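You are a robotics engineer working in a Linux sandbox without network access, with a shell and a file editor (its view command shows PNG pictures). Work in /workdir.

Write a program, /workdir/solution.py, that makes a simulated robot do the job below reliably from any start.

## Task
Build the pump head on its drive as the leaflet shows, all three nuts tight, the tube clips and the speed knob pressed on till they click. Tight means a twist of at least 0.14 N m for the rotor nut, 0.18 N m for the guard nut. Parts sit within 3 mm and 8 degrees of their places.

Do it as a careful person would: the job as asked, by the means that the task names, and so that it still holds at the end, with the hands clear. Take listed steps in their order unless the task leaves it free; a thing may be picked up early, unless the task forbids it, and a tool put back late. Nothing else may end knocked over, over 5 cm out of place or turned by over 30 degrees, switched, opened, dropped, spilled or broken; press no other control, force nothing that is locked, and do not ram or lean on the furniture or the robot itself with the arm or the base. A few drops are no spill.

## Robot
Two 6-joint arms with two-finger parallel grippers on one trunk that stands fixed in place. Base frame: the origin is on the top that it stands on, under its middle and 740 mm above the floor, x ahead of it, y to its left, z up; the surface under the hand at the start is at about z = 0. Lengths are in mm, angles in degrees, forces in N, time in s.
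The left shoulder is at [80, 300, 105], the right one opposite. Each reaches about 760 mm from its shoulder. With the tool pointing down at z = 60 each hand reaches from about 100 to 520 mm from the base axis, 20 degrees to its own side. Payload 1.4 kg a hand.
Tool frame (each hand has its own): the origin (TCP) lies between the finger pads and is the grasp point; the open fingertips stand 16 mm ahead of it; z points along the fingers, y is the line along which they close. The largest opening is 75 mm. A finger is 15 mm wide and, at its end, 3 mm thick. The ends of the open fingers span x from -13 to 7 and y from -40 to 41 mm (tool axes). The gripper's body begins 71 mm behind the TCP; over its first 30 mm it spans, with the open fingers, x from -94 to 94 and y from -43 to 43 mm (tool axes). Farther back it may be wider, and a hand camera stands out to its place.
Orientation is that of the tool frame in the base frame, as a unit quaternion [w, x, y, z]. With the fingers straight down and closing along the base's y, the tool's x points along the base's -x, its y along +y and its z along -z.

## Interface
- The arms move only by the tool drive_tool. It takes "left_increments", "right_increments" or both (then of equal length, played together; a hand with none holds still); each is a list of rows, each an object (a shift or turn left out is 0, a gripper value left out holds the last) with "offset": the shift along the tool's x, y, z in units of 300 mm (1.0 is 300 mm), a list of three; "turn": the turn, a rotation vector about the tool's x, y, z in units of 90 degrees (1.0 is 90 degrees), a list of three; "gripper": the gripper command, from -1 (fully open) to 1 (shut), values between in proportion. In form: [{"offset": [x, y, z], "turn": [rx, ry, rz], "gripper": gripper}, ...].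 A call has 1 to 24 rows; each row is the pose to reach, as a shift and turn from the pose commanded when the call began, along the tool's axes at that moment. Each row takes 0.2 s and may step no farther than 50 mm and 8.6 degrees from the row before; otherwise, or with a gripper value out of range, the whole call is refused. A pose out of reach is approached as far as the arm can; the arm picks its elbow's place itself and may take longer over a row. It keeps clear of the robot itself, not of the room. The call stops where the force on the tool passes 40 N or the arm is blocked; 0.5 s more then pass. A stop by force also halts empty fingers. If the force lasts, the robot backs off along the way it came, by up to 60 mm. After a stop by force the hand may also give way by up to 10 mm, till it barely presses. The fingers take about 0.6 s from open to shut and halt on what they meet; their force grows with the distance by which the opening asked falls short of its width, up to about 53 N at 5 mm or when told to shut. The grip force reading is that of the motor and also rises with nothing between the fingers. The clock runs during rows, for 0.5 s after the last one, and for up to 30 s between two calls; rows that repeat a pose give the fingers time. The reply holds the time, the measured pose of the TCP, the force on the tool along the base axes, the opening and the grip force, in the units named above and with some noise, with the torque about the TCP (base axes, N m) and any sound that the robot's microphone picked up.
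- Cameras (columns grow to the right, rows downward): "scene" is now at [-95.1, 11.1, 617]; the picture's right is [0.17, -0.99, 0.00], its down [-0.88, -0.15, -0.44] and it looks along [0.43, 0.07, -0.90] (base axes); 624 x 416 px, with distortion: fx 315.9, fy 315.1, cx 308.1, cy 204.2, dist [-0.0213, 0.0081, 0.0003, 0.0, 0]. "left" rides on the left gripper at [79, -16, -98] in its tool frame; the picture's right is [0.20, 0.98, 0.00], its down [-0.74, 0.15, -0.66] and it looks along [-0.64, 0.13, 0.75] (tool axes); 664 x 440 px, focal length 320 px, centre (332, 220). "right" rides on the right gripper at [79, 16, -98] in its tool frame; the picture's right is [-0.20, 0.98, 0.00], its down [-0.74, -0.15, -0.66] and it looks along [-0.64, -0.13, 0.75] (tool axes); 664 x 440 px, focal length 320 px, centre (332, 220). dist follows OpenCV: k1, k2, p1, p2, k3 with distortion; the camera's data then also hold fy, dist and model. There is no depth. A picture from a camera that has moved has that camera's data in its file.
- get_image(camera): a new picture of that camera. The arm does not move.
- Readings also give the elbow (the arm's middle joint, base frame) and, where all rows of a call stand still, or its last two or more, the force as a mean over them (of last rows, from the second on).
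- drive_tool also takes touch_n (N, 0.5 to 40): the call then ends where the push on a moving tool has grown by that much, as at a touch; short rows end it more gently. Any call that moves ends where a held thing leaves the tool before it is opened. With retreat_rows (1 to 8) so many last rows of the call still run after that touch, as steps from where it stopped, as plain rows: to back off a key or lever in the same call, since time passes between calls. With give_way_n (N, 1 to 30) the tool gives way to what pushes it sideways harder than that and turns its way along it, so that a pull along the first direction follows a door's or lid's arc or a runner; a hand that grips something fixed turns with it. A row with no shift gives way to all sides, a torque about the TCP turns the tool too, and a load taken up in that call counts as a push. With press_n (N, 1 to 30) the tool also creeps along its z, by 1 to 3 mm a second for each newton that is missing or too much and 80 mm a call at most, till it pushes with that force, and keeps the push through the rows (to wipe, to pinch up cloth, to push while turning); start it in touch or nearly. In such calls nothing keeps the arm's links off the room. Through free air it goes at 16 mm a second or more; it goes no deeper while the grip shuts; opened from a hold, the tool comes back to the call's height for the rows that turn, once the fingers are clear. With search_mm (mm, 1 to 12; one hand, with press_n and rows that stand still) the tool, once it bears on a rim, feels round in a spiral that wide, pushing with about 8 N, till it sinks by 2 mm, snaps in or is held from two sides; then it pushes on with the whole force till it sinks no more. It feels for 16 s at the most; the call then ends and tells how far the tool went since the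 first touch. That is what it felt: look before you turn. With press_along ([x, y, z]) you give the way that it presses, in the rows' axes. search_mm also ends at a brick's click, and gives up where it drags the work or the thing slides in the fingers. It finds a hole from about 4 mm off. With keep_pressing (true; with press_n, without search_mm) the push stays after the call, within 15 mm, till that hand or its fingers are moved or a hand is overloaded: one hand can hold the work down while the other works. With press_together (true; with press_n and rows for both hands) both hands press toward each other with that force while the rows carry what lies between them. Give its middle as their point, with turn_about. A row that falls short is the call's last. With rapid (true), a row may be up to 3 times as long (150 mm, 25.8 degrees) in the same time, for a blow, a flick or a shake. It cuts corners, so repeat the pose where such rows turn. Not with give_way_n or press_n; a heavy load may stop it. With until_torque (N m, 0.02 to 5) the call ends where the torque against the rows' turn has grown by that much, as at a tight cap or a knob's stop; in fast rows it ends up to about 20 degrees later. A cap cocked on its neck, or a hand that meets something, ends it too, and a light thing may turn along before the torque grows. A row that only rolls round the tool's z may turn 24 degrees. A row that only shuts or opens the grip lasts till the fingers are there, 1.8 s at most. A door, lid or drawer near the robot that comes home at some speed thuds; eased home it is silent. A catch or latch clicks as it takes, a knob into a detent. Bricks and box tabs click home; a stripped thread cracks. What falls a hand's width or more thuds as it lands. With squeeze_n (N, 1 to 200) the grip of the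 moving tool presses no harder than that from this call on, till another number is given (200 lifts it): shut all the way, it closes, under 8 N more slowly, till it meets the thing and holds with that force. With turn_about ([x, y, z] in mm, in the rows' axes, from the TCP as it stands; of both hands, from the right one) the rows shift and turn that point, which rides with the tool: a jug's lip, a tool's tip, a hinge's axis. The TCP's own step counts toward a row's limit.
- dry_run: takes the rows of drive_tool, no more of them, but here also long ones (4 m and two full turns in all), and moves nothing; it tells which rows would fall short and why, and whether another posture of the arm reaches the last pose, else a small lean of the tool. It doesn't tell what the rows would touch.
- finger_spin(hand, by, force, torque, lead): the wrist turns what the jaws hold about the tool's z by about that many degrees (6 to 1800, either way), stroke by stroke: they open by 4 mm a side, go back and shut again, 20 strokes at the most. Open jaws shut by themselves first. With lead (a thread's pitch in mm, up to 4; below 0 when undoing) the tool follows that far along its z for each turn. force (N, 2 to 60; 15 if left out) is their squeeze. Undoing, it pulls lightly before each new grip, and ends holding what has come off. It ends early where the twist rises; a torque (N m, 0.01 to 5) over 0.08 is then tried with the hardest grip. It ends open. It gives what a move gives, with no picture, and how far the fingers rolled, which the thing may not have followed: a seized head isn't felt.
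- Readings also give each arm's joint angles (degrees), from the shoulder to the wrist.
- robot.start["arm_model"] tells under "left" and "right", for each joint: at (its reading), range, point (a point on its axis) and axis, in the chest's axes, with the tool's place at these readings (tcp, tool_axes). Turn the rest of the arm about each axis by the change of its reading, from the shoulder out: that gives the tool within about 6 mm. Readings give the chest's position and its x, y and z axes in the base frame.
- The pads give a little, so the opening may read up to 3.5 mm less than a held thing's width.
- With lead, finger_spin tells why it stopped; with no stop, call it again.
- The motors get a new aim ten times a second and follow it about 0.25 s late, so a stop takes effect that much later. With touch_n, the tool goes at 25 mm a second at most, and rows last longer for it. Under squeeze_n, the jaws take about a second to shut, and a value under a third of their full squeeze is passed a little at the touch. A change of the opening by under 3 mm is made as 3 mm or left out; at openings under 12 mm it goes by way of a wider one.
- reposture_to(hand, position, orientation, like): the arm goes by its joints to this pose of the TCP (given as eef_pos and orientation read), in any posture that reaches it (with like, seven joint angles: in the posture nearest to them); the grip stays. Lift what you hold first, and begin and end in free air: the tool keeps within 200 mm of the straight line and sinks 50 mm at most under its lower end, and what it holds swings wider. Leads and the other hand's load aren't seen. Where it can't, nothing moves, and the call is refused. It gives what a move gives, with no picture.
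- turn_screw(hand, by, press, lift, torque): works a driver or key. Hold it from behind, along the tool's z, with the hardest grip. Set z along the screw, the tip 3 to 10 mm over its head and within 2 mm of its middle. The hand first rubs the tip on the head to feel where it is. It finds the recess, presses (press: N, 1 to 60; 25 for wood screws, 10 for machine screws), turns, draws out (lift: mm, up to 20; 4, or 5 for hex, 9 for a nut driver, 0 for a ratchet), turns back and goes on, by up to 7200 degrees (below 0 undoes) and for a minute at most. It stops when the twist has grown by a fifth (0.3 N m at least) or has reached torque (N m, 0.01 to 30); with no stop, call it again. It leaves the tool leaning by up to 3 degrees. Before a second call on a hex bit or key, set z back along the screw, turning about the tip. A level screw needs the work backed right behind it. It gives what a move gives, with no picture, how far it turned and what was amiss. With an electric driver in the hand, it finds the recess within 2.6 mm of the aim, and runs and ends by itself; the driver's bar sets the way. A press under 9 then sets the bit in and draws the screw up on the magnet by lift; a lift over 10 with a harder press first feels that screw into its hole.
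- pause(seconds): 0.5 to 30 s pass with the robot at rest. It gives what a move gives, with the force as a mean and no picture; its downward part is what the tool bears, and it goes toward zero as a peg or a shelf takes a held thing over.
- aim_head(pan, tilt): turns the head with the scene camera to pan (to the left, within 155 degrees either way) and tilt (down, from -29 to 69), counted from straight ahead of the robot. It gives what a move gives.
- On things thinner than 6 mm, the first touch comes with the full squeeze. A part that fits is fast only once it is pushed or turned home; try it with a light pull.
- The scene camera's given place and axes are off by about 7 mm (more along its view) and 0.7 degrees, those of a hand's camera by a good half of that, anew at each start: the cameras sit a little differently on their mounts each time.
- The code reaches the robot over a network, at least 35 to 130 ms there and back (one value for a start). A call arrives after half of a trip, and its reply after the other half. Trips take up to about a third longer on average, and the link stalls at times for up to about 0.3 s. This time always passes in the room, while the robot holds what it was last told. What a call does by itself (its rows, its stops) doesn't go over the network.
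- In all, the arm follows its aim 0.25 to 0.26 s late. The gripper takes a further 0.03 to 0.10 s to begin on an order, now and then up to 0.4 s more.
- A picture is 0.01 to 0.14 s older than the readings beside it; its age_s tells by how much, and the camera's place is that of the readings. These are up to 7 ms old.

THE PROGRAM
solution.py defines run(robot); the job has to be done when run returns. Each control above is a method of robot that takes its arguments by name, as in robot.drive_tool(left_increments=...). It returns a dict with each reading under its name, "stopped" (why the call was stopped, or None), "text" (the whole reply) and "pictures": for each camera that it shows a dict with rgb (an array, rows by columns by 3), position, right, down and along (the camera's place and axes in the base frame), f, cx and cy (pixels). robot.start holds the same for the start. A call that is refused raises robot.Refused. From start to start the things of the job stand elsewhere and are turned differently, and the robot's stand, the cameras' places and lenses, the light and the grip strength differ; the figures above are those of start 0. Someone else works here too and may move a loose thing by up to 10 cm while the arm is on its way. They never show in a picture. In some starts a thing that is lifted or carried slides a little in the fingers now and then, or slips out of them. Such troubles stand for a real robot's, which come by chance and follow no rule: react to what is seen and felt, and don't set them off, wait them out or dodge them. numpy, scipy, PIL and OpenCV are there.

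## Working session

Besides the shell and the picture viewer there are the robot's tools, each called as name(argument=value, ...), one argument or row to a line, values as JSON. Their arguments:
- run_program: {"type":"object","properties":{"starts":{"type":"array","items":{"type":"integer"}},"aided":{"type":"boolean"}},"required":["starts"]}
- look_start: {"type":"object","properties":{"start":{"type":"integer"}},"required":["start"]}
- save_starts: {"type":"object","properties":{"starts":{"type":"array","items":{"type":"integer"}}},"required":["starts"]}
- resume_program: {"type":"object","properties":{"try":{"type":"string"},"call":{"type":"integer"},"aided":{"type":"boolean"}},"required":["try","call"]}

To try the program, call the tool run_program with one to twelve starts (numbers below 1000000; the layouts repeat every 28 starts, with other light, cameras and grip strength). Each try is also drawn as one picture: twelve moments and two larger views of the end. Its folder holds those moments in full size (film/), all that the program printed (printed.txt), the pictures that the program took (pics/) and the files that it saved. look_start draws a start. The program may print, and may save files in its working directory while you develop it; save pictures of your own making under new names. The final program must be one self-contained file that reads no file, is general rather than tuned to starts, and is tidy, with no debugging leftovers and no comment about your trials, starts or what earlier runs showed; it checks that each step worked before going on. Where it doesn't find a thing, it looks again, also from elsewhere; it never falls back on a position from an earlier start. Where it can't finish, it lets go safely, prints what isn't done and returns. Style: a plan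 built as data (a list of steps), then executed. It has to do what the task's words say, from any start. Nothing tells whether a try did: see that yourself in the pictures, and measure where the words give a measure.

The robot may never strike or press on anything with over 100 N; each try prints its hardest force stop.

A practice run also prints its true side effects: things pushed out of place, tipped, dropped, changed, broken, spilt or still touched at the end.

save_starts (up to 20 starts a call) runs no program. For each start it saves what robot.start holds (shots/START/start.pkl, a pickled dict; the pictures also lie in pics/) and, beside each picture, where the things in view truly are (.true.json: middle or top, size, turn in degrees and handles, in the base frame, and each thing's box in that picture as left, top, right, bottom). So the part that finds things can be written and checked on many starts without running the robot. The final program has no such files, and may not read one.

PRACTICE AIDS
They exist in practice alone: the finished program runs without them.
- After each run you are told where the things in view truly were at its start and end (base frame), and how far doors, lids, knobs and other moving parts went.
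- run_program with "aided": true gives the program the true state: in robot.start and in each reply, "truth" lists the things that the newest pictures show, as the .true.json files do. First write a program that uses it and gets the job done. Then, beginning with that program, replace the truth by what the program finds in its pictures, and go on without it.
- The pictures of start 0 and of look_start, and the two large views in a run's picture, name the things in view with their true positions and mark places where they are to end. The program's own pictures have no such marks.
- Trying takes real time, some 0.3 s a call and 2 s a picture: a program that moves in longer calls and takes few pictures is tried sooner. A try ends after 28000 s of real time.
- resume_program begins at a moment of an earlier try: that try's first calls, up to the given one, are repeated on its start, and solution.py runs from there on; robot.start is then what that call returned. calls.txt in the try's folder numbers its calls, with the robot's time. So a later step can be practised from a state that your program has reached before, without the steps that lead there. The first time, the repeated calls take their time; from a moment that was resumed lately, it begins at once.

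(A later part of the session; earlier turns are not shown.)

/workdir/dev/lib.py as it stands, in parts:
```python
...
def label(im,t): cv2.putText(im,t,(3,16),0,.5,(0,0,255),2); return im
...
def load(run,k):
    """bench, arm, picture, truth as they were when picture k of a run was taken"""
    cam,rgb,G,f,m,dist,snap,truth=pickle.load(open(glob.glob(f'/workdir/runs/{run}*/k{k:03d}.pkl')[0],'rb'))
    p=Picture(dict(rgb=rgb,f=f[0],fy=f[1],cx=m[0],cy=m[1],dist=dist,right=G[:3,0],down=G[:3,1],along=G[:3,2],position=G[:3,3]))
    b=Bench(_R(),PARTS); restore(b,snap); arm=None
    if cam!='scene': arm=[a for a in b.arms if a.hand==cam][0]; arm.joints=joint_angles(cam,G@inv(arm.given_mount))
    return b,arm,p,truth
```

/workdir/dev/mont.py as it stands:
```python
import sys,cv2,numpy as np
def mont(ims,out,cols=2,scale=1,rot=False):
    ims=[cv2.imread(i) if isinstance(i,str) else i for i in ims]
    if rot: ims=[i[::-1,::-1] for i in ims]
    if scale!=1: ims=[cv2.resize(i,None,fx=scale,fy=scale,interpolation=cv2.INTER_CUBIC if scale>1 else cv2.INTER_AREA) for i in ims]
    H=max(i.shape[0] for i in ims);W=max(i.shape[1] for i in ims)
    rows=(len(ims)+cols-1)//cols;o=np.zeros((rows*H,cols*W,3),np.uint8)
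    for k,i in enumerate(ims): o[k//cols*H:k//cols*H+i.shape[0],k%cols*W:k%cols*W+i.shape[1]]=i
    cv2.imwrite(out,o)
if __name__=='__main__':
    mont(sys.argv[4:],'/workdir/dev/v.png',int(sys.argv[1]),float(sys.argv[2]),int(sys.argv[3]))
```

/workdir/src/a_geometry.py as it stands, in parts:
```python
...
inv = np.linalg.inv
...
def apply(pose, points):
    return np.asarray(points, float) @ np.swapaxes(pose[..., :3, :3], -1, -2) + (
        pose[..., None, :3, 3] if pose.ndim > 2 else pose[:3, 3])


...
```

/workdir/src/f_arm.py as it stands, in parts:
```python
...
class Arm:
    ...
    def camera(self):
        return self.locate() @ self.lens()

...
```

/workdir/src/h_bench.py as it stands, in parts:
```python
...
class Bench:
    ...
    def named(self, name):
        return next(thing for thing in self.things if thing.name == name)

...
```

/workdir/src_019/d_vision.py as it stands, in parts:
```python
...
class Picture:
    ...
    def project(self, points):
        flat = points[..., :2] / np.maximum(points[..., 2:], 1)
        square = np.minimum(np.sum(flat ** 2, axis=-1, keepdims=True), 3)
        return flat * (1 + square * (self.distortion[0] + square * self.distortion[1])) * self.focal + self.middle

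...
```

run_program(
  starts=[309,333,313,315,319,320,321,326,327,308,310,314],
  aided=true,
)

```text
start 309: the program ran to its end; ended at 1528 s after 1069 calls; force stops 0; side effects: none; picture: runs/020_start309/film.png
truly, at the start (base frame, mm): pump drive middle [405.0, 67.0, 57.0], turned -90.0 degrees; pump rotor middle [347.0, 257.0, 17.0], turned -100.0 degrees; rotor plate middle [298.0, 383.0, 4.0], turned -97.0 degrees; tube track middle [486.0, 383.0, 19.0], turned 9.0 degrees; rotor guard middle [251.0, 102.0, 14.0], turned -85.0 degrees; roller middle [180.0, -122.0, 9.0], turned 126.0 degrees; roller middle [375.0, -306.0, 9.0], turned 164.0 degrees; roller middle [217.0, -13.0, 9.0], turned -92.0 degrees; roller middle [173.0, 23.0, 9.0], turned 55.0 degrees; rotor nut middle [159.0, -51.0, 8.0], turned -133.0 degrees; guard nut middle [258.0, -242.0, 8.0], turned -130.0 degrees; guard nut middle [265.0, -304.0, 8.0], turned 88.0 degrees; blue tube clip middle [456.0, -84.0, 8.0], turned 156.0 degrees; red tube clip middle [206.0, -296.0, 8.0], turned 54.0 degrees; speed knob middle [452.0, -211.0, 24.0], turned 91.0 degrees; collection tube middle [385.0, -365.0, 42.0], turned -90.0 degrees
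truly, at the end (base frame, mm): pump drive middle [405.0, 67.0, 57.0], turned -90.0 degrees; pump rotor middle [415.0, 95.0, 72.0], turned -1.0 degrees; rotor plate middle [415.0, 94.0, 86.0], turned -1.0 degrees; tube track middle [424.0, 94.0, 74.0], turned -91.0 degrees; rotor guard middle [415.0, 95.0, 96.0], turned -91.0 degrees; roller middle [398.0, 112.0, 72.0], turned 108.0 degrees; roller middle [397.0, 77.0, 72.0], turned 112.0 degrees; rotor nut middle [415.0, 95.0, 99.0], turned -14.0 degrees; guard nut middle [415.0, 31.0, 108.0], turned -148.0 degrees; guard nut middle [416.0, 159.0, 108.0], turned 131.0 degrees; blue tube clip middle [353.0, 121.0, 72.0], turned 90.0 degrees; red tube clip middle [353.0, 69.0, 72.0], turned 90.0 degrees; speed knob middle [364.0, -17.0, 65.0], turned 166.0 degrees; collection tube middle [309.0, -365.0, 42.0], turned -90.0 degrees; collection tube middle [347.0, -365.0, 42.0], turned -90.0 degrees; manifold lid middle [243.0, -590.0, 15.0], turned -90.0 degrees
rotor: done
roller 1: done
roller 2: done
roller 3: done
roller 4: the roller 4 sits too badly in the fingers to reach its seat
roller 4: done
plate: the plate has slipped out of the fingers
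plate: done
rotor nut: done
track: done
blue clip: the blue clip has slipped out of the fingers
blue clip: done
red clip: done
guard: done
guard nut 1: done
guard nut 2: done
knob: done
The pump head is built.

start 333: the program ran to its end; ended at 1784 s after 1191 calls; force stops 0; side effects: none; picture: runs/020_start333/film.png
truly, at the start (base frame, mm): pump drive middle [365.0, -27.0, 57.0], turned -90.0 degrees; pump rotor middle [202.0, 231.0, 17.0], turned -81.0 degrees; rotor plate middle [420.0, 410.0, 4.0], turned 121.0 degrees; tube track middle [391.0, 222.0, 19.0], turned -77.0 degrees; rotor guard middle [231.0, -58.0, 14.0], turned -82.0 degrees; roller middle [338.0, -409.0, 9.0], turned -17.0 degrees; roller middle [155.0, -113.0, 9.0], turned -111.0 degrees; roller middle [233.0, -274.0, 9.0], turned 161.0 degrees; roller middle [312.0, -237.0, 23.0], turned 164.0 degrees; rotor nut middle [233.0, -365.0, 8.0], turned 71.0 degrees; guard nut middle [148.0, -66.0, 8.0], turned -169.0 degrees; guard nut middle [537.0, -301.0, 8.0], turned -46.0 degrees; blue tube clip middle [470.0, -133.0, 8.0], turned 32.0 degrees; speed knob middle [386.0, -199.0, 10.0], turned 101.0 degrees; peg board middle [365.0, -282.0, 11.0], turned -96.0 degrees; collection tube middle [385.0, -465.0, 42.0], turned -90.0 degrees
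truly, at the end (base frame, mm): pump drive middle [365.0, -27.0, 57.0], turned -90.0 degrees; pump rotor middle [375.0, 0.0, 72.0], turned -180.0 degrees; rotor plate middle [375.0, 0.0, 86.0], turned 90.0 degrees; tube track middle [384.0, 0.0, 74.0], turned -90.0 degrees; rotor guard middle [375.0, 1.0, 96.0], turned -90.0 degrees; roller middle [358.0, 17.0, 72.0], turned -171.0 degrees; roller middle [358.0, -18.0, 72.0], turned -60.0 degrees; rotor nut middle [375.0, 0.0, 99.0], turned -53.0 degrees; guard nut middle [375.0, 64.0, 108.0], turned -125.0 degrees; guard nut middle [375.0, -64.0, 108.0], turned 16.0 degrees; blue tube clip middle [313.0, 26.0, 72.0], turned 89.0 degrees; red tube clip middle [313.0, -26.0, 72.0], turned 90.0 degrees; speed knob middle [325.0, -112.0, 65.0], turned 147.0 degrees; collection tube middle [309.0, -465.0, 42.0], turned -90.0 degrees; collection tube middle [347.0, -465.0, 42.0], turned -90.0 degrees; collection tube middle [385.0, -465.0, 42.0], turned -90.0 degrees
rotor: done
roller 1: done
roller 2: done
roller 3: done
roller 4: done
plate: the rotor has moved
plate: the plate has slipped out of the fingers
plate: the rotor has moved
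plate: done
rotor nut: the rotor nut has slipped out of the fingers
rotor nut: done
track: done
blue clip: done
red clip: the robot's own body is in the arm's way
red clip: done
guard: done
guard nut 1: done
guard nut 2: done
knob: done
The pump head is built.

start 313: the program ran to its end; ended at 1461 s after 1031 calls; force stops 0; side effects: none; picture: runs/020_start313/film.png
truly, at the start (base frame, mm): pump drive middle [365.0, -27.0, 57.0], turned -90.0 degrees; pump rotor middle [247.0, 140.0, 17.0], turned 162.0 degrees; rotor plate middle [291.0, 278.0, 4.0], turned 116.0 degrees; tube track middle [480.0, 313.0, 19.0], turned 118.0 degrees; rotor guard middle [228.0, -53.0, 14.0], turned -88.0 degrees; roller middle [262.0, 78.0, 9.0], turned 164.0 degrees; roller middle [459.0, -174.0, 9.0], turned 55.0 degrees; roller middle [446.0, -394.0, 9.0], turned -60.0 degrees; roller middle [472.0, 55.0, 9.0], turned 94.0 degrees; rotor nut middle [489.0, -267.0, 11.0], turned 63.0 degrees; guard nut middle [398.0, -367.0, 13.0], turned -180.0 degrees; guard nut middle [265.0, -312.0, 8.0], turned 175.0 degrees; blue tube clip middle [136.0, -98.0, 8.0], turned 112.0 degrees; red tube clip middle [361.0, -172.0, 8.0], turned -104.0 degrees; speed knob middle [263.0, -217.0, 10.0], turned 72.0 degrees; peg board middle [385.0, -275.0, 11.0], turned -90.0 degrees
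truly, at the end (base frame, mm): pump drive middle [365.0, -28.0, 57.0], turned -90.0 degrees; pump rotor middle [375.0, 0.0, 72.0], turned -91.0 degrees; rotor plate middle [376.0, 0.0, 86.0], turned -180.0 degrees; tube track middle [384.0, -1.0, 74.0], turned -90.0 degrees; rotor guard middle [375.0, -1.0, 96.0], turned -90.0 degrees; roller middle [357.0, -18.0, 72.0], turned -138.0 degrees; roller middle [358.0, 17.0, 72.0], turned -46.0 degrees; rotor nut middle [375.0, 0.0, 99.0], turned 172.0 degrees; guard nut middle [375.0, -64.0, 108.0], turned -98.0 degrees; guard nut middle [375.0, 64.0, 108.0], turned 174.0 degrees; blue tube clip middle [313.0, 26.0, 72.0], turned 90.0 degrees; red tube clip middle [313.0, -26.0, 72.0], turned 89.0 degrees; speed knob middle [325.0, -112.0, 65.0], turned 102.0 degrees; collection tube middle [309.0, -465.0, 42.0], turned -90.0 degrees; collection tube middle [347.0, -465.0, 42.0], turned -90.0 degrees; collection tube middle [385.0, -465.0, 42.0], turned -90.0 degrees
rotor: done
roller 1: done
roller 2: done
roller 3: done
roller 4: done
plate: done
rotor nut: done
track: done
blue clip: done
red clip: done
guard: done
guard nut 1: done
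guard nut 2: done
knob: done
The pump head is built.

start 315: the program ran to its end; ended at 1726 s after 1187 calls; force stops 0; side effects: none; picture: runs/020_start315/film.png
truly, at the start (base frame, mm): pump drive middle [358.0, -18.0, 57.0], turned -56.0 degrees; pump rotor middle [79.0, -89.0, 17.0], turned -71.0 degrees; rotor plate middle [115.0, 58.0, 4.0], turned -14.0 degrees; tube track middle [198.0, 208.0, 19.0], turned -117.0 degrees; rotor guard middle [265.0, -133.0, 14.0], turned -46.0 degrees; roller middle [319.0, -257.0, 9.0], turned 154.0 degrees; roller middle [640.0, -138.0, 9.0], turned 50.0 degrees; roller middle [353.0, -303.0, 9.0], turned -19.0 degrees; roller middle [421.0, -206.0, 9.0], turned 155.0 degrees; rotor nut middle [484.0, -138.0, 8.0], turned -128.0 degrees; guard nut middle [376.0, -240.0, 8.0], turned -21.0 degrees; guard nut middle [508.0, -358.0, 8.0], turned 147.0 degrees; blue tube clip middle [683.0, -214.0, 8.0], turned -34.0 degrees; red tube clip middle [431.0, -265.0, 8.0], turned -126.0 degrees; speed knob middle [454.0, -327.0, 10.0], turned 121.0 degrees; peg board middle [537.0, -205.0, 11.0], turned -45.0 degrees
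truly, at the end (base frame, mm): pump drive middle [359.0, -18.0, 57.0], turned -56.0 degrees; pump rotor middle [352.0, 11.0, 72.0], turned 34.0 degrees; rotor plate middle [352.0, 10.0, 86.0], turned 33.0 degrees; tube track middle [359.0, 15.0, 74.0], turned -56.0 degrees; rotor guard middle [351.0, 10.0, 96.0], turned -56.0 degrees; roller middle [328.0, 15.0, 72.0], turned 37.0 degrees; roller middle [377.0, 6.0, 72.0], turned 24.0 degrees; roller middle [347.0, -14.0, 72.0], turned -3.0 degrees; rotor nut middle [352.0, 11.0, 99.0], turned -19.0 degrees; guard nut middle [316.0, 64.0, 108.0], turned -12.0 degrees; guard nut middle [387.0, -42.0, 108.0], turned 126.0 degrees; blue tube clip middle [286.0, -2.0, 72.0], turned 123.0 degrees; red tube clip middle [315.0, -45.0, 72.0], turned 124.0 degrees; speed knob middle [372.0, -110.0, 65.0], turned -47.0 degrees; guard rest middle [265.0, -133.0, 5.0], turned -46.0 degrees; selector valve middle [-134.0, 559.0, 57.0], turned -45.0 degrees
rotor: done
roller 1: done
roller 2: done
roller 3: done
roller 4: done
plate: done
rotor nut: done
track: done
blue clip: done
red clip: done
guard: done
guard nut 1: done
guard nut 2: done
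knob: done
The pump head is built.

start 319: the program ran to its end; ended at 2606 s after 1729 calls; force stops 0; side effects: none; picture: runs/020_start319/film.png
truly, at the start (base frame, mm): pump drive middle [408.0, 74.0, 57.0], turned -86.0 degrees; pump rotor middle [212.0, 221.0, 17.0], turned -18.0 degrees; rotor plate middle [392.0, 264.0, 4.0], turned 168.0 degrees; tube track middle [370.0, 410.0, 19.0], turned 104.0 degrees; rotor guard middle [263.0, 79.0, 14.0], turned -90.0 degrees; roller middle [448.0, -185.0, 23.0], turned -43.0 degrees; roller middle [242.0, -285.0, 9.0], turned -101.0 degrees; roller middle [553.0, -177.0, 9.0], turned -13.0 degrees; roller middle [353.0, -234.0, 23.0], turned -97.0 degrees; rotor nut middle [288.0, -63.0, 8.0], turned -109.0 degrees; guard nut middle [466.0, -232.0, 13.0], turned 110.0 degrees; guard nut middle [337.0, -169.0, 22.0], turned -10.0 degrees; blue tube clip middle [174.0, -110.0, 8.0], turned 147.0 degrees; red tube clip middle [437.0, -78.0, 8.0], turned -80.0 degrees; speed knob middle [319.0, -288.0, 10.0], turned 96.0 degrees; collection tube middle [385.0, -365.0, 42.0], turned -90.0 degrees
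truly, at the end (base frame, mm): pump drive middle [408.0, 75.0, 57.0], turned -86.0 degrees; pump rotor middle [416.0, 103.0, 72.0], turned 92.0 degrees; rotor plate middle [416.0, 103.0, 86.0], turned -178.0 degrees; tube track middle [424.0, 103.0, 74.0], turned -86.0 degrees; rotor guard middle [416.0, 103.0, 96.0], turned -86.0 degrees; roller middle [434.0, 86.0, 72.0], turned -40.0 degrees; roller middle [397.0, 120.0, 72.0], turned -70.0 degrees; roller middle [399.0, 85.0, 72.0], turned -34.0 degrees; rotor nut middle [416.0, 103.0, 99.0], turned 12.0 degrees; guard nut middle [421.0, 39.0, 108.0], turned 12.0 degrees; guard nut middle [411.0, 167.0, 108.0], turned -82.0 degrees; blue tube clip middle [352.0, 124.0, 72.0], turned 94.0 degrees; red tube clip middle [356.0, 72.0, 72.0], turned 94.0 degrees; speed knob middle [375.0, -13.0, 65.0], turned 86.0 degrees; collection tube middle [309.0, -365.0, 42.0], turned -90.0 degrees; collection tube middle [347.0, -365.0, 42.0], turned -90.0 degrees
rotor: done
roller 1: done
roller 2: done
roller 3: done
roller 4: done
plate: done
rotor nut: done
track: done
blue clip: done
red clip: done
guard: done
guard nut 1: done
guard nut 2: the guard nut 2 was not found
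guard nut 2: the guard nut 2 is nowhere to be seen
guard nut 2: the guard nut 2 was not found
guard nut 2: the guard nut 2 was not found
guard nut 2: the guard nut 2 is nowhere to be seen
guard nut 2: done
knob: done
The pump head is built.

start 320: the program ran to its end; ended at 1563 s after 1079 calls; force stops 0; side effects: none; picture: runs/020_start320/film.png
truly, at the start (base frame, mm): pump drive middle [363.0, 32.0, 57.0], turned -85.0 degrees; pump rotor middle [175.0, 262.0, 17.0], turned 100.0 degrees; rotor plate middle [94.0, 22.0, 4.0], turned 22.0 degrees; tube track middle [543.0, 302.0, 19.0], turned -100.0 degrees; rotor guard middle [209.0, -9.0, 14.0], turned -80.0 degrees; roller middle [250.0, -393.0, 9.0], turned 30.0 degrees; roller middle [217.0, -152.0, 9.0], turned -49.0 degrees; roller middle [261.0, -167.0, 9.0], turned 4.0 degrees; roller middle [425.0, -367.0, 9.0], turned 26.0 degrees; rotor nut middle [356.0, -359.0, 13.0], turned 3.0 degrees; guard nut middle [237.0, -286.0, 8.0], turned -104.0 degrees; guard nut middle [264.0, -124.0, 8.0], turned -76.0 degrees; blue tube clip middle [351.0, -121.0, 8.0], turned 77.0 degrees; red tube clip middle [101.0, -99.0, 8.0], turned -85.0 degrees; speed knob middle [362.0, -249.0, 24.0], turned 175.0 degrees; peg board middle [385.0, -275.0, 11.0], turned -90.0 degrees
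truly, at the end (base frame, mm): pump drive middle [363.0, 32.0, 57.0], turned -85.0 degrees; pump rotor middle [371.0, 60.0, 72.0], turned 4.0 degrees; rotor plate middle [370.0, 60.0, 86.0], turned -176.0 degrees; tube track middle [380.0, 60.0, 74.0], turned -85.0 degrees; rotor guard middle [371.0, 60.0, 96.0], turned -85.0 degrees; roller middle [352.0, 77.0, 72.0], turned 62.0 degrees; roller middle [354.0, 41.0, 72.0], turned -46.0 degrees; rotor nut middle [371.0, 60.0, 99.0], turned 163.0 degrees; guard nut middle [365.0, 124.0, 108.0], turned -61.0 degrees; guard nut middle [377.0, -4.0, 108.0], turned -134.0 degrees; blue tube clip middle [307.0, 81.0, 72.0], turned 96.0 degrees; red tube clip middle [311.0, 29.0, 72.0], turned 94.0 degrees; speed knob middle [331.0, -56.0, 65.0], turned 105.0 degrees; collection tube middle [309.0, -465.0, 42.0], turned -90.0 degrees; collection tube middle [347.0, -465.0, 42.0], turned -90.0 degrees; collection tube middle [385.0, -465.0, 42.0], turned -90.0 degrees
rotor: done
roller 1: done
roller 2: done
roller 3: done
roller 4: done
plate: done
rotor nut: done
track: done
blue clip: done
red clip: done
guard: done
guard nut 1: done
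guard nut 2: done
knob: done
The pump head is built.

start 321: the program ran to its end; ended at 1991 s after 1271 calls; force stops 0; side effects: none; picture: runs/020_start321/film.png
truly, at the start (base frame, mm): pump drive middle [355.0, -50.0, 57.0], turned 93.0 degrees; pump rotor middle [369.0, 168.0, 17.0], turned -99.0 degrees; rotor plate middle [182.0, 132.0, 4.0], turned -108.0 degrees; tube track middle [515.0, 300.0, 19.0], turned 46.0 degrees; rotor guard middle [232.0, -20.0, 14.0], turned -90.0 degrees; roller middle [190.0, -75.0, 9.0], turned -110.0 degrees; roller middle [181.0, 61.0, 9.0], turned -140.0 degrees; roller middle [400.0, -194.0, 9.0], turned 14.0 degrees; roller middle [197.0, -257.0, 9.0], turned 102.0 degrees; rotor nut middle [184.0, -20.0, 8.0], turned -76.0 degrees; guard nut middle [418.0, -353.0, 12.0], turned 124.0 degrees; guard nut middle [254.0, -228.0, 8.0], turned -96.0 degrees; blue tube clip middle [293.0, -396.0, 8.0], turned 158.0 degrees; red tube clip middle [556.0, -334.0, 8.0], turned -177.0 degrees; speed knob middle [279.0, -316.0, 13.0], turned 114.0 degrees; peg board middle [385.0, -275.0, 11.0], turned -90.0 degrees
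truly, at the end (base frame, mm): pump drive middle [355.0, -50.0, 57.0], turned 93.0 degrees; rotor plate middle [347.0, -78.0, 86.0], turned -177.0 degrees; tube track middle [338.0, -78.0, 74.0], turned -87.0 degrees; rotor guard middle [346.0, -77.0, 96.0], turned -87.0 degrees; rotor nut middle [346.0, -78.0, 99.0], turned -5.0 degrees; guard nut middle [343.0, -14.0, 108.0], turned 144.0 degrees; guard nut middle [349.0, -142.0, 108.0], turned -113.0 degrees; blue tube clip middle [409.0, -100.0, 72.0], turned -88.0 degrees; red tube clip middle [407.0, -49.0, 72.0], turned 92.0 degrees; speed knob middle [391.0, 37.0, 65.0], turned -91.0 degrees; collection tube middle [309.0, -465.0, 42.0], turned -90.0 degrees; collection tube middle [347.0, -465.0, 42.0], turned -90.0 degrees; collection tube middle [385.0, -465.0, 42.0], turned -90.0 degrees; tube holder middle [385.0, -465.0, 17.0], turned -90.0 degrees; collection tube middle [423.0, -465.0, 42.0], turned -90.0 degrees; manifold lid middle [243.0, -690.0, 15.0], turned -90.0 degrees
rotor: done
roller 1: done
roller 2: done
roller 3: done
roller 4: done
plate: done
rotor nut: the rotor nut has slipped out of the fingers
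rotor nut: done
track: the track has slipped out of the fingers
track: done
blue clip: done
red clip: the red clip has moved
red clip: done
guard: done
guard nut 1: done
guard nut 2: done
knob: done
The pump head is built.

start 326: the program ran to its end; ended at 1727 s after 1127 calls; force stops 0; side effects: none; picture: runs/020_start326/film.png
truly, at the start (base frame, mm): pump drive middle [346.0, 21.0, 57.0], turned -90.0 degrees; pump rotor middle [198.0, 264.0, 17.0], turned 109.0 degrees; rotor plate middle [167.0, 350.0, 4.0], turned 24.0 degrees; tube track middle [374.0, 296.0, 19.0], turned -90.0 degrees; rotor guard middle [204.0, -17.0, 14.0], turned -81.0 degrees; roller middle [111.0, -16.0, 9.0], turned 20.0 degrees; roller middle [150.0, 127.0, 9.0], turned 108.0 degrees; roller middle [372.0, 168.0, 9.0], turned -5.0 degrees; roller middle [406.0, -276.0, 23.0], turned 13.0 degrees; rotor nut middle [276.0, -320.0, 8.0], turned -2.0 degrees; guard nut middle [184.0, -145.0, 8.0], turned 81.0 degrees; guard nut middle [466.0, -226.0, 8.0], turned -173.0 degrees; blue tube clip middle [541.0, -256.0, 8.0], turned -18.0 degrees; red tube clip middle [336.0, -129.0, 8.0], turned -42.0 degrees; speed knob middle [122.0, -107.0, 10.0], turned 160.0 degrees; collection tube middle [411.0, -415.0, 42.0], turned -90.0 degrees
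truly, at the end (base frame, mm): pump drive middle [346.0, 21.0, 57.0], turned -90.0 degrees; pump rotor middle [356.0, 48.0, 72.0], turned -1.0 degrees; rotor plate middle [356.0, 48.0, 86.0], turned -92.0 degrees; tube track middle [365.0, 48.0, 74.0], turned -90.0 degrees; rotor guard middle [356.0, 48.0, 96.0], turned -90.0 degrees; roller middle [338.0, 31.0, 72.0], turned -29.0 degrees; roller middle [339.0, 66.0, 72.0], turned 176.0 degrees; rotor nut middle [356.0, 49.0, 99.0], turned 106.0 degrees; guard nut middle [356.0, 113.0, 108.0], turned 135.0 degrees; guard nut middle [356.0, -15.0, 108.0], turned -158.0 degrees; blue tube clip middle [294.0, 75.0, 72.0], turned 90.0 degrees; red tube clip middle [294.0, 23.0, 72.0], turned 90.0 degrees; speed knob middle [307.0, -63.0, 65.0], turned 85.0 degrees; collection tube middle [259.0, -415.0, 42.0], turned -90.0 degrees; collection tube middle [297.0, -415.0, 42.0], turned -90.0 degrees; collection tube middle [335.0, -415.0, 42.0], turned -90.0 degrees
rotor: done
roller 1: done
roller 2: done
roller 3: done
roller 4: done
plate: the arm fell short of a pose
plate: done
rotor nut: done
track: done
blue clip: done
red clip: done
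guard: done
guard nut 1: the drive has moved
guard nut 1: done
guard nut 2: done
knob: done
The pump head is built.

start 327: the program ran to its end; ended at 1854 s after 1226 calls; force stops 0; side effects: none; picture: runs/020_start327/film.png
truly, at the start (base frame, mm): pump drive middle [365.0, 73.0, 57.0], turned -90.0 degrees; pump rotor middle [325.0, 241.0, 17.0], turned -119.0 degrees; rotor plate middle [171.0, 228.0, 4.0], turned -63.0 degrees; tube track middle [348.0, 385.0, 19.0], turned -125.0 degrees; rotor guard middle [241.0, 73.0, 14.0], turned -91.0 degrees; roller middle [300.0, -303.0, 9.0], turned 139.0 degrees; roller middle [149.0, 68.0, 9.0], turned -23.0 degrees; roller middle [471.0, 32.0, 9.0], turned -164.0 degrees; roller middle [367.0, -116.0, 23.0], turned -2.0 degrees; rotor nut middle [208.0, -161.0, 8.0], turned -109.0 degrees; guard nut middle [514.0, -230.0, 8.0], turned -47.0 degrees; guard nut middle [252.0, -40.0, 8.0], turned -55.0 degrees; blue tube clip middle [181.0, -41.0, 8.0], turned -8.0 degrees; red tube clip middle [358.0, -288.0, 8.0], turned 3.0 degrees; speed knob middle [295.0, -85.0, 13.0], turned 179.0 degrees; collection tube middle [385.0, -365.0, 42.0], turned -90.0 degrees
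truly, at the end (base frame, mm): pump drive middle [365.0, 73.0, 57.0], turned -90.0 degrees; pump rotor middle [375.0, 100.0, 72.0], turned 89.0 degrees; rotor plate middle [375.0, 99.0, 86.0], turned -91.0 degrees; tube track middle [384.0, 99.0, 74.0], turned -90.0 degrees; rotor guard middle [375.0, 100.0, 96.0], turned -90.0 degrees; roller middle [357.0, 117.0, 72.0], turned -38.0 degrees; roller middle [357.0, 82.0, 72.0], turned 91.0 degrees; rotor nut middle [375.0, 100.0, 99.0], turned -131.0 degrees; guard nut middle [375.0, 164.0, 108.0], turned -68.0 degrees; guard nut middle [375.0, 36.0, 108.0], turned -147.0 degrees; blue tube clip middle [313.0, 126.0, 72.0], turned 91.0 degrees; red tube clip middle [313.0, 74.0, 72.0], turned 89.0 degrees; speed knob middle [325.0, -12.0, 65.0], turned 61.0 degrees; collection tube middle [309.0, -365.0, 42.0], turned -90.0 degrees; collection tube middle [347.0, -365.0, 42.0], turned -90.0 degrees; manifold lid middle [243.0, -590.0, 15.0], turned -90.0 degrees
rotor: the rotor has slipped out of the fingers
rotor: done
roller 1: done
roller 2: the roller 2 has slipped out of the fingers
roller 2: done
roller 3: done
roller 4: done
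plate: done
rotor nut: done
track: done
blue clip: done
red clip: done
guard: the drive has moved
guard: done
guard nut 1: done
guard nut 2: done
knob: done
The pump head is built.

start 308: the program ran to its end; ended at 1513 s after 1046 calls; force stops 0; side effects: none; picture: runs/020_start308/film.png
truly, at the start (base frame, mm): pump drive middle [370.0, 55.0, 57.0], turned 92.0 degrees; pump rotor middle [252.0, 237.0, 17.0], turned 157.0 degrees; rotor plate middle [132.0, 216.0, 4.0], turned -118.0 degrees; tube track middle [414.0, 383.0, 19.0], turned 104.0 degrees; rotor guard middle [244.0, 78.0, 14.0], turned -89.0 degrees; roller middle [187.0, 105.0, 9.0], turned -10.0 degrees; roller middle [522.0, -191.0, 9.0], turned 89.0 degrees; roller middle [426.0, -160.0, 23.0], turned -41.0 degrees; rotor nut middle [343.0, -215.0, 22.0], turned 165.0 degrees; guard nut middle [206.0, -164.0, 8.0], turned 5.0 degrees; guard nut middle [420.0, -295.0, 8.0], turned -171.0 degrees; blue tube clip middle [216.0, -213.0, 8.0], turned 39.0 degrees; red tube clip middle [224.0, -76.0, 8.0], turned -7.0 degrees; speed knob middle [200.0, 6.0, 10.0], turned 170.0 degrees; collection tube middle [385.0, -365.0, 42.0], turned -90.0 degrees; collection tube middle [423.0, -365.0, 42.0], turned -90.0 degrees
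truly, at the end (base frame, mm): pump drive middle [370.0, 55.0, 57.0], turned 92.0 degrees; rotor plate middle [361.0, 27.0, 86.0], turned 90.0 degrees; tube track middle [352.0, 27.0, 74.0], turned 92.0 degrees; rotor guard middle [361.0, 27.0, 96.0], turned -88.0 degrees; rotor nut middle [361.0, 27.0, 99.0], turned 85.0 degrees; guard nut middle [359.0, 91.0, 108.0], turned -22.0 degrees; guard nut middle [363.0, -37.0, 108.0], turned 126.0 degrees; blue tube clip middle [423.0, 3.0, 72.0], turned -89.0 degrees; red tube clip middle [422.0, 55.0, 72.0], turned 91.0 degrees; speed knob middle [408.0, 141.0, 65.0], turned 125.0 degrees; collection tube middle [309.0, -365.0, 42.0], turned -90.0 degrees; collection tube middle [347.0, -365.0, 42.0], turned -90.0 degrees; manifold lid middle [243.0, -590.0, 15.0], turned -90.0 degrees; collection tube middle [385.0, -365.0, 42.0], turned -90.0 degrees; tube holder middle [385.0, -365.0, 17.0], turned -90.0 degrees; manifold tank middle [365.0, -600.0, 49.0], turned -90.0 degrees
rotor: done
roller 1: done
roller 2: done
roller 3: done
roller 4: done
plate: done
rotor nut: done
track: done
blue clip: done
red clip: done
guard: done
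guard nut 1: done
guard nut 2: done
knob: done
The pump head is built.

start 310: the program ran to its end; ended at 1535 s after 999 calls; force stops 0; side effects: none; picture: runs/020_start310/film.png
truly, at the start (base frame, mm): pump drive middle [347.0, 50.0, 57.0], turned -90.0 degrees; pump rotor middle [413.0, 227.0, 17.0], turned 19.0 degrees; rotor plate middle [240.0, 225.0, 4.0], turned 23.0 degrees; tube track middle [329.0, 441.0, 19.0], turned -113.0 degrees; rotor guard middle [202.0, 80.0, 14.0], turned -97.0 degrees; roller middle [463.0, 26.0, 9.0], turned 15.0 degrees; roller middle [499.0, -166.0, 9.0], turned -75.0 degrees; roller middle [272.0, -237.0, 9.0], turned 167.0 degrees; roller middle [545.0, -210.0, 9.0], turned 18.0 degrees; rotor nut middle [414.0, -269.0, 8.0], turned 113.0 degrees; guard nut middle [274.0, -286.0, 8.0], turned 106.0 degrees; guard nut middle [220.0, -213.0, 8.0], turned -120.0 degrees; blue tube clip middle [163.0, -35.0, 8.0], turned 105.0 degrees; red tube clip middle [341.0, -306.0, 8.0], turned 33.0 degrees; speed knob middle [199.0, -83.0, 10.0], turned 131.0 degrees; collection tube middle [385.0, -365.0, 42.0], turned -90.0 degrees
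truly, at the end (base frame, mm): pump drive middle [347.0, 50.0, 57.0], turned -90.0 degrees; pump rotor middle [357.0, 78.0, 72.0], turned 86.0 degrees; rotor plate middle [357.0, 77.0, 86.0], turned 86.0 degrees; tube track middle [366.0, 77.0, 74.0], turned -90.0 degrees; rotor guard middle [357.0, 78.0, 96.0], turned -90.0 degrees; roller middle [338.0, 61.0, 72.0], turned -167.0 degrees; roller middle [341.0, 97.0, 72.0], turned 121.0 degrees; rotor nut middle [357.0, 78.0, 99.0], turned -113.0 degrees; guard nut middle [357.0, 14.0, 108.0], turned 129.0 degrees; guard nut middle [357.0, 142.0, 108.0], turned 176.0 degrees; blue tube clip middle [295.0, 104.0, 72.0], turned 90.0 degrees; red tube clip middle [295.0, 52.0, 72.0], turned 90.0 degrees; speed knob middle [307.0, -34.0, 65.0], turned 145.0 degrees; collection tube middle [309.0, -365.0, 42.0], turned -90.0 degrees; collection tube middle [347.0, -365.0, 42.0], turned -90.0 degrees; manifold lid middle [243.0, -590.0, 15.0], turned -90.0 degrees
rotor: done
roller 1: done
roller 2: done
roller 3: done
roller 4: done
plate: done
rotor nut: done
track: done
blue clip: done
red clip: done
guard: done
guard nut 1: done
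guard nut 2: the guard nut 2 has slipped out of the fingers
guard nut 2: done
knob: done
The pump head is built.

start 314: the program ran to its end; ended at 1592 s after 1139 calls; force stops 0; side effects: none; picture: runs/020_start314/film.png
truly, at the start (base frame, mm): pump drive middle [365.0, 73.0, 57.0], turned -90.0 degrees; pump rotor middle [377.0, 252.0, 17.0], turned 75.0 degrees; rotor plate middle [159.0, 140.0, 4.0], turned -1.0 degrees; tube track middle [309.0, 376.0, 19.0], turned 82.0 degrees; rotor guard middle [236.0, 83.0, 14.0], turned -90.0 degrees; roller middle [423.0, -142.0, 23.0], turned -53.0 degrees; roller middle [465.0, 103.0, 9.0], turned 124.0 degrees; roller middle [198.0, -183.0, 9.0], turned 58.0 degrees; roller middle [552.0, -178.0, 9.0], turned 32.0 degrees; rotor nut middle [209.0, -79.0, 8.0], turned -98.0 degrees; guard nut middle [331.0, -269.0, 8.0], turned -17.0 degrees; guard nut middle [414.0, -196.0, 22.0], turned 163.0 degrees; blue tube clip middle [451.0, -298.0, 8.0], turned 95.0 degrees; red tube clip middle [179.0, -28.0, 8.0], turned -154.0 degrees; speed knob middle [356.0, -133.0, 24.0], turned -172.0 degrees; collection tube middle [385.0, -365.0, 42.0], turned -90.0 degrees
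truly, at the end (base frame, mm): pump drive middle [365.0, 72.0, 57.0], turned -90.0 degrees; pump rotor middle [375.0, 100.0, 72.0], turned 89.0 degrees; rotor plate middle [375.0, 100.0, 86.0], turned -1.0 degrees; tube track middle [384.0, 100.0, 74.0], turned -90.0 degrees; rotor guard middle [375.0, 100.0, 96.0], turned -90.0 degrees; roller middle [357.0, 117.0, 72.0], turned -58.0 degrees; roller middle [357.0, 82.0, 72.0], turned -19.0 degrees; rotor nut middle [375.0, 100.0, 99.0], turned -53.0 degrees; guard nut middle [375.0, 164.0, 108.0], turned 49.0 degrees; guard nut middle [375.0, 36.0, 108.0], turned 101.0 degrees; blue tube clip middle [313.0, 126.0, 72.0], turned 90.0 degrees; red tube clip middle [313.0, 74.0, 72.0], turned 89.0 degrees; speed knob middle [325.0, -12.0, 65.0], turned 143.0 degrees; collection tube middle [309.0, -365.0, 42.0], turned -90.0 degrees; collection tube middle [347.0, -365.0, 42.0], turned -90.0 degrees; manifold lid middle [243.0, -590.0, 15.0], turned -90.0 degrees
rotor: done
roller 1: done
roller 2: done
roller 3: done
roller 4: done
plate: done
rotor nut: done
track: done
blue clip: done
red clip: done
guard: done
guard nut 1: done
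guard nut 2: done
knob: done
The pump head is built.
```

```bash
cd /workdir && cd dev && cat > t_tilt.py <<'E'
import pickle,glob,sys
for d in sorted(glob.glob(f'/workdir/runs/{sys.argv[1]}*')):
    L=pickle.load(open(d+'/log.pkl','rb')); last={}; first={}
    for n,k,r in L:
        for t in r.get('truth') or []:
            last[t['name']]=t; first.setdefault(t['name'],t)
    print(d[-12:],[(n,first[n].get('tilt'),t.get('tilt')) for n,t in last.items() if (t.get('tilt') or 0)>3 and n not in('collection tube',)])
E
python t_tilt.py 0; grep -n "track" ../runs/020_start321/notes.txt | cut -c1-170 | head -40; grep -n "def track_shape" -A22 ../src/c_models.py
```

```text
016_start168 [('green connector', 90, 90), ('red connector', 90, 90), ('blue connector', 90, 90), ('yellow connector', 90, 90), ('purple connector', 90, 90)]
016_start171 [('speed knob', 90, 90)]
016_start173 []
016_start175 []
016_start176 [('red connector', 90, 90), ('green connector', 90, 90)]
016_start179 [('red connector', 90, 90)]
016_start180 []
016_start181 []
016_start185 [('roller', 0, 180)]
016_start186 []
016_start187 []
016_start189 [('blue tube clip', 90, 90), ('red tube clip', 90, 90)]
018_start168 [('green connector', 90, 90)]
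018_start171 [('green connector', 90, 90), ('red connector', 90, 90)]
018_start176 [('red connector', 90, 90)]
018_start189 [('pump rotor', 0, 101), ('blue tube clip', 90, 90), ('red tube clip', 90, 90), ('red connector', 90, 90)]
018_start198 []
018_start202 []
018_start205 []
018_start206 [('roller', 0, 180)]
018_start210 []
018_start216 []
018_start219 [('red connector', 90, 90), ('purple connector', 90, 90)]
018_start222 [('blue connector', 90, 90), ('red connector', 90, 90)]
019_start189 [('roller', 0, 180), ('red connector', 90, 90), ('green connector', 90, 90)]
019_start225 [('red tube clip', 90, 4)]
019_start227 []
019_start228 []
019_start239 []
019_start240 [('red connector', 90, 90), ('purple connector', 90, 90)]
019_start241 [('roller', 0, 180)]
019_start245 [('purple connector', 90, 90), ('red connector', 90, 90)]
019_start246 []
019_start248 []
019_start249 [('red tube clip', 90, 90), ('purple connector', 90, 90), ('red connector', 90, 90), ('green connector', 90, 90), ('yellow connector', 90, 90), ('blue connector', 90, 90)]
019_start251 []
020_start308 []
020_start309 [('green connector', 90, 90)]
020_start310 []
020_start313 []
020_start314 []
020_start315 []
020_start319 [('red connector', 90, 90), ('green connector', 90, 90), ('purple connector', 90, 90)]
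020_start320 [('red connector', 90, 90), ('purple connector', 90, 90), ('blue connector', 90, 90)]
020_start321 [('tube track', 0, 180), ('yellow connector', 90, 90), ('blue connector', 90, 90), ('purple connector', 90, 90), ('green connector', 90, 90), ('red connector', 90, 90)]
020_start326 [('purple connector', 90, 90)]
020_start327 [('red connector', 90, 90)]
020_start333 [('yellow connector', 90, 90), ('red connector', 90, 90), ('green connector', 90, 90), ('blue connector', 90, 90), ('purple connector', 90, 90)]
1:[7 t11 p3]    search drive:352,-51 leaflet:568,-54 board:383,-280 rack:384,-472 rotor:365,163 roller 1:183,53 roller 2:193,-83 roller 3:200,-267 roller 4:413,-208 plate
32:[36 t57 p12]    search rotor:363,166 roller 1:178,60 roller 2:188,-77 roller 3:195,-261 roller 4:400,-198 plate:174,132 rotor nut:181,-22 track:508,297 blue clip:291,-
265:[321 t486 p79]    search rotor nut:174,-45 track:507,297 blue clip:286,-397 red clip:545,-332 guard nut 2:270,-312 knob:MISSING
349:[445 t700 p103]    identify track True [('track', 0.81, 0.77, 1.0, 0)] None [511.3 298.5  18.3] tilt 0.0
352:[452 t707 p104]    see l track True 0.75 0.9 [-0.4  1.1  0.7 -0.   0.1 -0.1]
354:[458 t714 p105]    see l track True 0.72 0.76 [-0.4 -1.7  1.   0.3  0.6  2.1]
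356:[460 t718 p105] SETBACK the track has slipped out of the fingers 
361:[464 t720 p106]    identify track False [('track', 0.42, 0.21, 0.2, 0)] None [486.2 207.  195. ] tilt 15.0
363:[467 t724 p107]    identify track None [('track', 0.79, 0.74, 0.1, 0)] None [486.2 207.  195. ] tilt 15.0
365:[472 t732 p108]    identify track False [('track', 0.2, 0.16, 1.0, 0)] None [486.2 207.  195. ] tilt 15.0
370:[475 t737 p109]    search track:495,164 blue clip:290,-400 red clip:545,-331 guard nut 2:270,-312 knob:MISSING
372:[478 t743 p110]    identify track True [('track', 0.78, 0.72, 0.91, 0)] None [500.7 166.1  18.5] tilt 2.0
375:[484 t749 p111]    see l track True 0.75 0.89 [ 0.1  0.6  1.1 -0.  -0.  -0.1]
377:[492 t758 p112]    see l track True 0.73 0.78 [ 0.4 -3.   1.   0.4 -0.1 -2.5]
380:[501 t772 p113]    identify track True [('track', 0.85, 0.82, 1.0, 0)] None [192.6 149.1  18.3] tilt 0.0
383:[510 t787 p114]    see r track True 0.7 0.82 [ 0.5  0.3  0.4 -0.  -0.5 -0.2]
385:[516 t794 p115]    see r track True 0.72 0.73 [ 0.2  0.6  0.2 -0.3 -0.5  0.3]
386:[521 t801 p116]    see r track True 0.73 0.72 [-0.3  0.3  0.3 -0.1  0.  -0.1]
388:[523 t804 p117]    see r track True 0.71 0.72 [-0.3  0.2  0.2 -0.1  0.  -0. ]
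391:[528 t812 p118]    see r track True 0.71 0.72 [-0.2  0.2  0.2 -0.1  0.  -0. ]
394:[533 t820 p119]    see r track True 0.72 0.72 [-0.2  0.1  0.3 -0.1  0.  -0. ]
397:[535 t822 p120]    see r track True 0.71 0.72 [-0.1  0.1  0.2 -0.1 -0.  -0. ]
407:[545 t836 p121]    see r track True 0.75 0.57 [ 0.2 -0.5 -0.6  0.1  0.2  0.1]
408:[545 t836 p121] misfit track [ 0.22 -0.35  0.18]
81:def track_shape():
82-    shape, arc, inner, outer, top = Shape(2.0), (-39.7, 219.7), 39.9, 51.0, TRACK_HEIGHT - 0.2
83-    angles = np.linspace(*arc, 19)
84-    for i in range(18):
85-        shape.solid(np.concatenate([circle_points(0, 0, z, radius, angles[i:i + 2])
86-                                    for z in (0, top) for radius in (inner + 0.3, outer)]))
87-    for radius in (inner, outer):
88-        shape.circle(0, 0, top, radius, 1, arc).circle(0, 0, 0.2, radius, 0.6, arc)
89-    shape.rounding((0, 0, 0), (0, 0, top), outer, (0, 1, 0), 130)
90-    for end in arc:
91-        face = [circle_points(0, 0, z, radius, end) for z, radius in ((0, inner), (top, inner), (top, outer), (0, outer))]
92-        for i in range(4):
93-            shape.line(face[i - 1], face[i])
94-    for side, middle in ((1, 0), (-1, 180)):
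95-        x = side * POST_SPAN
96-        shape.rod(x, 0, 8.9, 0, top).block(side * 54, 0, 10, 10, 0, top).circle(x, 0, top, 3.6)
97-        shape.circle(x, 0, top, 8.9, 1, (middle - 145, middle + 145)).circle(x, 0, 0.2, 8.9, 0.6)
98-    return shape
99-
100-
101-def guard_shape():
102-    shape, top = Shape(2.0), GUARD_HEIGHT
103-    for side in (1, -1):
```

View /workdir/runs/020_start321/film.png

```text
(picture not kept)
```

```bash
cd /workdir/dev && cat > t_x.py <<'E'
from lib import *
ims=[]
for k in (103,104,111,113):
    b,arm,p,T=load('020_start321',k); t=b.named('track'); c=apply(inv(arm.camera().pose),t.centre); uv=p.project(c); r=int(85*320/c[2])
    im=cv2.getRectSubPix((255*(p.rgb[:,:,::-1]/255)**.6).astype('u1'),(2*r,2*r),tuple(map(float,uv)))[::-1,::-1]
    ims.append(label(cv2.resize(im,(600,600),interpolation=cv2.INTER_CUBIC),str(k)))
cv2.imwrite('v.png',np.vstack([np.hstack(ims[:2]),np.hstack(ims[2:])]))
E
python t_x.py
```

```text
(no output)
```

View /workdir/dev/v.png

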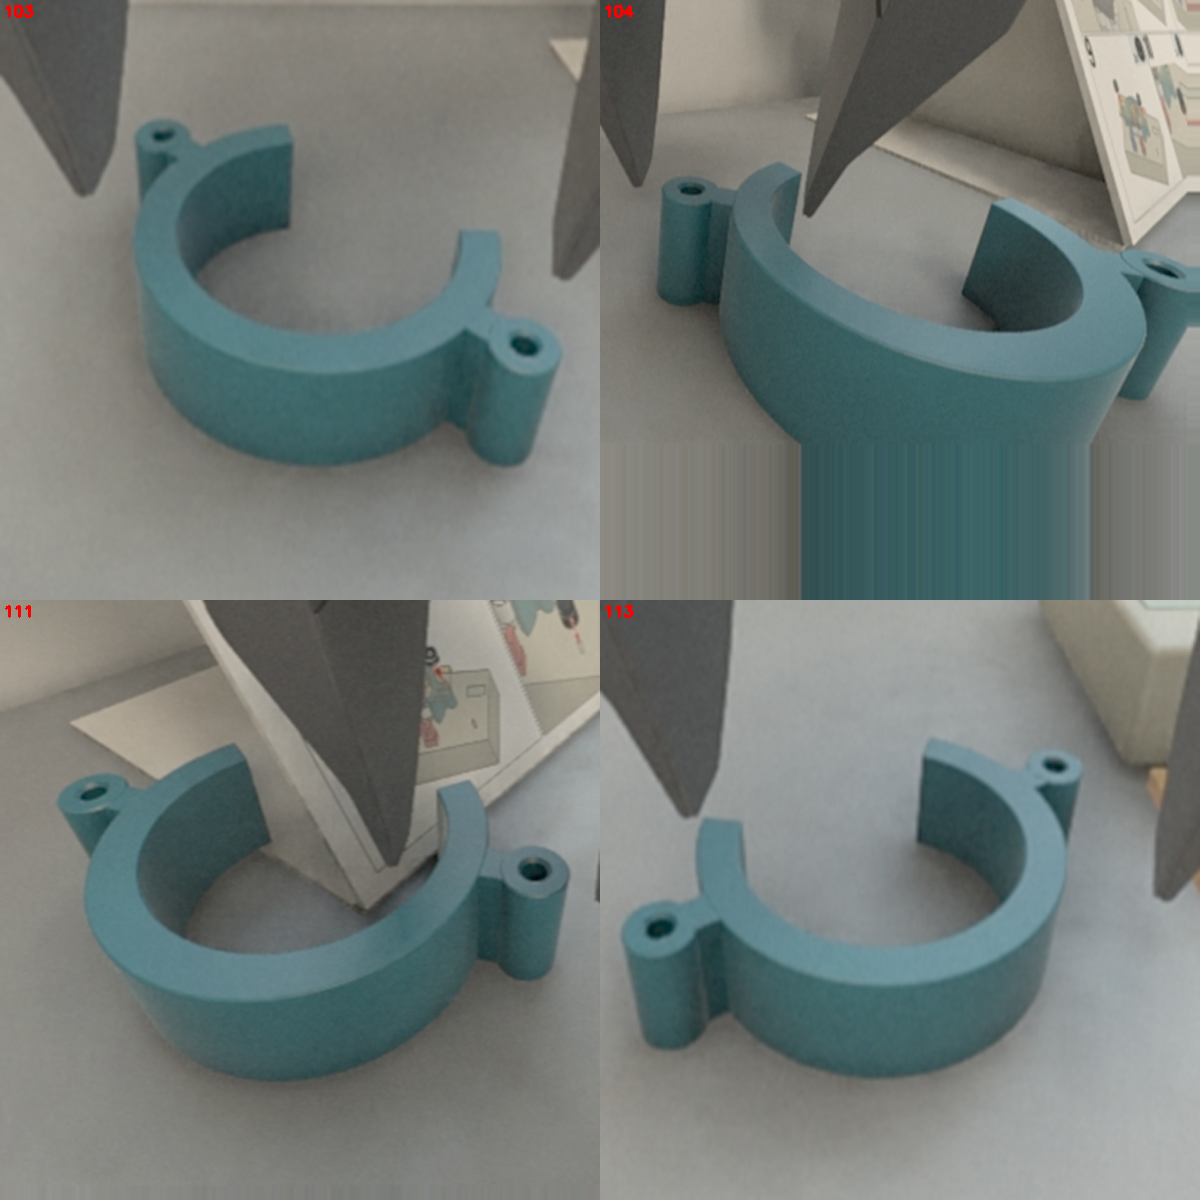

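```bash
cd /workdir/runs && s(){ grep -n -B$3 -A$4 "$2" 020_start$1/notes.txt | cut -c1-190; echo; }; s 309 "sits too badly" 8 0; s 333 "rotor has moved" 5 0; s 326 "fell short" 5 0;  s 326 "drive has moved" 5 0; s 327 "drive has moved" 5 0; grep -n "blue clip" 020_start315/notes.txt | cut -c1-200 | head
```

```text
187-[224 t316 p58] miss [ 13.61  -0.51  -9.1    0.56 -14.09   0.02]
188-[230 t325 p60]    see r drive True 0.74 0.35 [ 1.1  0.6 -0.2  0.   0.  -0.2]
189-[230 t325 p60]    see l drive True 0.75 0.88 [-0.2  0.1  0.1  0.   0.  -0. ]
190-[230 t325 p60]    see r rotor True 0.62 0.4 [ 0.4  0.2 -0.1  0.1 -0.1 -0. ]
191-[230 t325 p60]    see l rotor True 0.58 0.49 [ 0.4 -0.4 -0.2 -0.  -0.  -0. ]
192-[230 t325 p60]    twice roller 4 [0.47 0.51 0.51 0.51 0.51]
193-[230 t325 p60]    moved [ 0.5  0.1 -0.2 -0.3 -6.5  0.1]
194-[230 t325 p60] miss [-0.54  0.65 -4.86 -0.33 -5.71  0.34]
195:[230 t325 p60] SETBACK the roller 4 sits too badly in the fingers to reach its seat 

176-[235 t337 p54]    see l drive True 0.82 0.42 [-0.2  0.   0.1 -0.  -0.1  0. ]
177-[235 t337 p54]    see l rotor True 0.43 0.28 [-0.2  0.1  0.4 -0.   0.  -0. ]
178-[237 t340 p55]    see l plate True 0.72 0.84 [ 0.2  0.  -0.2  0.  -0.  -0.1]
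179-[237 t340 p55]    see l drive True 0.81 0.48 [ 0.1 -0.  -0.  -0.  -0.1 -0. ]
180-[237 t340 p55]    see l rotor False
181:[237 t340 p55] SETBACK the rotor has moved 
--
206-[287 t400 p64]    see l drive True 0.8 0.52 [ 0.1  0.2  0.2  0.  -0.1 -0. ]
207-[287 t400 p64] miss [-0.61 -0.47 -0.47 -0.19 -0.18 -0.07]
208-[292 t408 p65]    see l plate True 0.71 0.84 [ 0.2  0.  -0.2  0.  -0.  -0. ]
209-[292 t408 p65]    see l drive True 0.81 0.52 [-0.1 -0.2  0.1  0.  -0.  -0. ]
210-[292 t408 p65]    see l rotor False
211:[292 t408 p65] SETBACK the rotor has moved 

222-[257 t388 p69] leg left (50, (0, 0, np.float64(6.25)), -30, 1.5) 20 9.0 0 [129.  111.   -0.3]
223-[263 t395 p70]    see l plate True 0.86 1.0 [ 0.5 -0.4  1.6 -1.2 -0.1 -0.3]
224-[264 t397 p70] closed in [ 0.42 -0.66 -0.16 -0.04  0.15  0.17] [0.5, 0.0, 2.3]
225-[267 t400 p71]    see l plate True 0.85 0.88 [-18.4  -1.    1.9  -1.8   0.3  -0.7]
226-[271 t411 p71] REPLY drive_tool {'left hand out of reach, approached as far as the arm can': "row 2 (row 2: the arm would meet the robot's body; short by 11.0 mm and 1.0 degrees)"}
227:[271 t411 p71] SETBACK the arm fell short of a pose 

504-[709 t1074 p155]    see l drive True 0.77 0.15 [-0.1 -0.1 -0.   0.   0.1 -0.1]
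505-[709 t1074 p155]    see r drive True 0.54 0.21 [-0.3 -0.3 -0.3 -0.2  0.  -0. ]
506-[709 t1074 p155]    twice guard nut 1 [0.65 0.62 0.62 0.62 0.62]
507-[709 t1074 p155]    moved [ 0.6  0.1 -0.5 -0.   0.1  0. ]
508-[712 t1077 p157]    see r drive False
509:[712 t1077 p157] SETBACK the drive has moved 

539-[751 t1137 p163]    see l guard True 0.71 0.76 [ 0.5  0.1  0.6  0.3 -0.   0.1]
540-[756 t1144 p164]    see l guard True 0.68 0.76 [ 0.1 -0.1  0.  -0.1  0.1  0. ]
541-[756 t1144 p164]    see l drive True 0.59 0.17 [ 0.   0.3 -0.1  0.  -0.  -0. ]
542-[761 t1152 p165]    see l guard True 0.7 0.76 [-0.1 -0.1  0.1 -0.   0.   0. ]
543-[761 t1152 p165]    see l drive False
544:[761 t1152 p165] SETBACK the drive has moved 

1:[7 t10 p3]    search drive:370,-22 leaflet:530,94 board:544,-209 rack:MISSING rotor:88,-91 roller 1:441,-221 roller 2:371,-321 roller 3:338,-275 roller 4:664,-536 plate:124,57 rotor nut:504,-151 tra
28:[36 t53 p12]    search rack:MISSING rotor:82,-93 roller 1:325,-261 roller 2:428,-210 roller 3:359,-309 roller 4:662,-144 plate:119,56 rotor nut:492,-142 track:203,206 blue clip:MISSING red clip:424
168:[192 t278 p51]    search rack:MISSING roller 3:298,-332 roller 4:662,-144 plate:116,57 rotor nut:491,-142 track:205,207 blue clip:MISSING guard:268,-136 guard nut 2:512,-363
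432:[528 t751 p124]    search rack:MISSING blue clip:MISSING guard:272,-139 guard nut 2:510,-362
433:[532 t761 p125]    search rack:MISSING blue clip:MISSING
434:[538 t775 p126]    search rack:MISSING blue clip:667,-223
436:[541 t779 p127]    identify blue clip True [('blue clip', 0.79, 0.69, 1.0, 0)] True [ 687.2 -221.2    7.8] tilt 90.0
439:[547 t799 p128]    see r blue clip True 0.8 1.0 [-1.1  0.6 -0.1 -0.2 -0.2 -0.2]
441:[552 t804 p129]    see r blue clip True 0.79 0.9 [-3.2  1.6 -1.1  1.2 -1.4  0.1]
444:[562 t817 p130]    identify blue clip True [('blue clip', 0.73, 0.57, 1.0, 0)] True [ 324.1 -332.7    9.7] tilt 90.0
```

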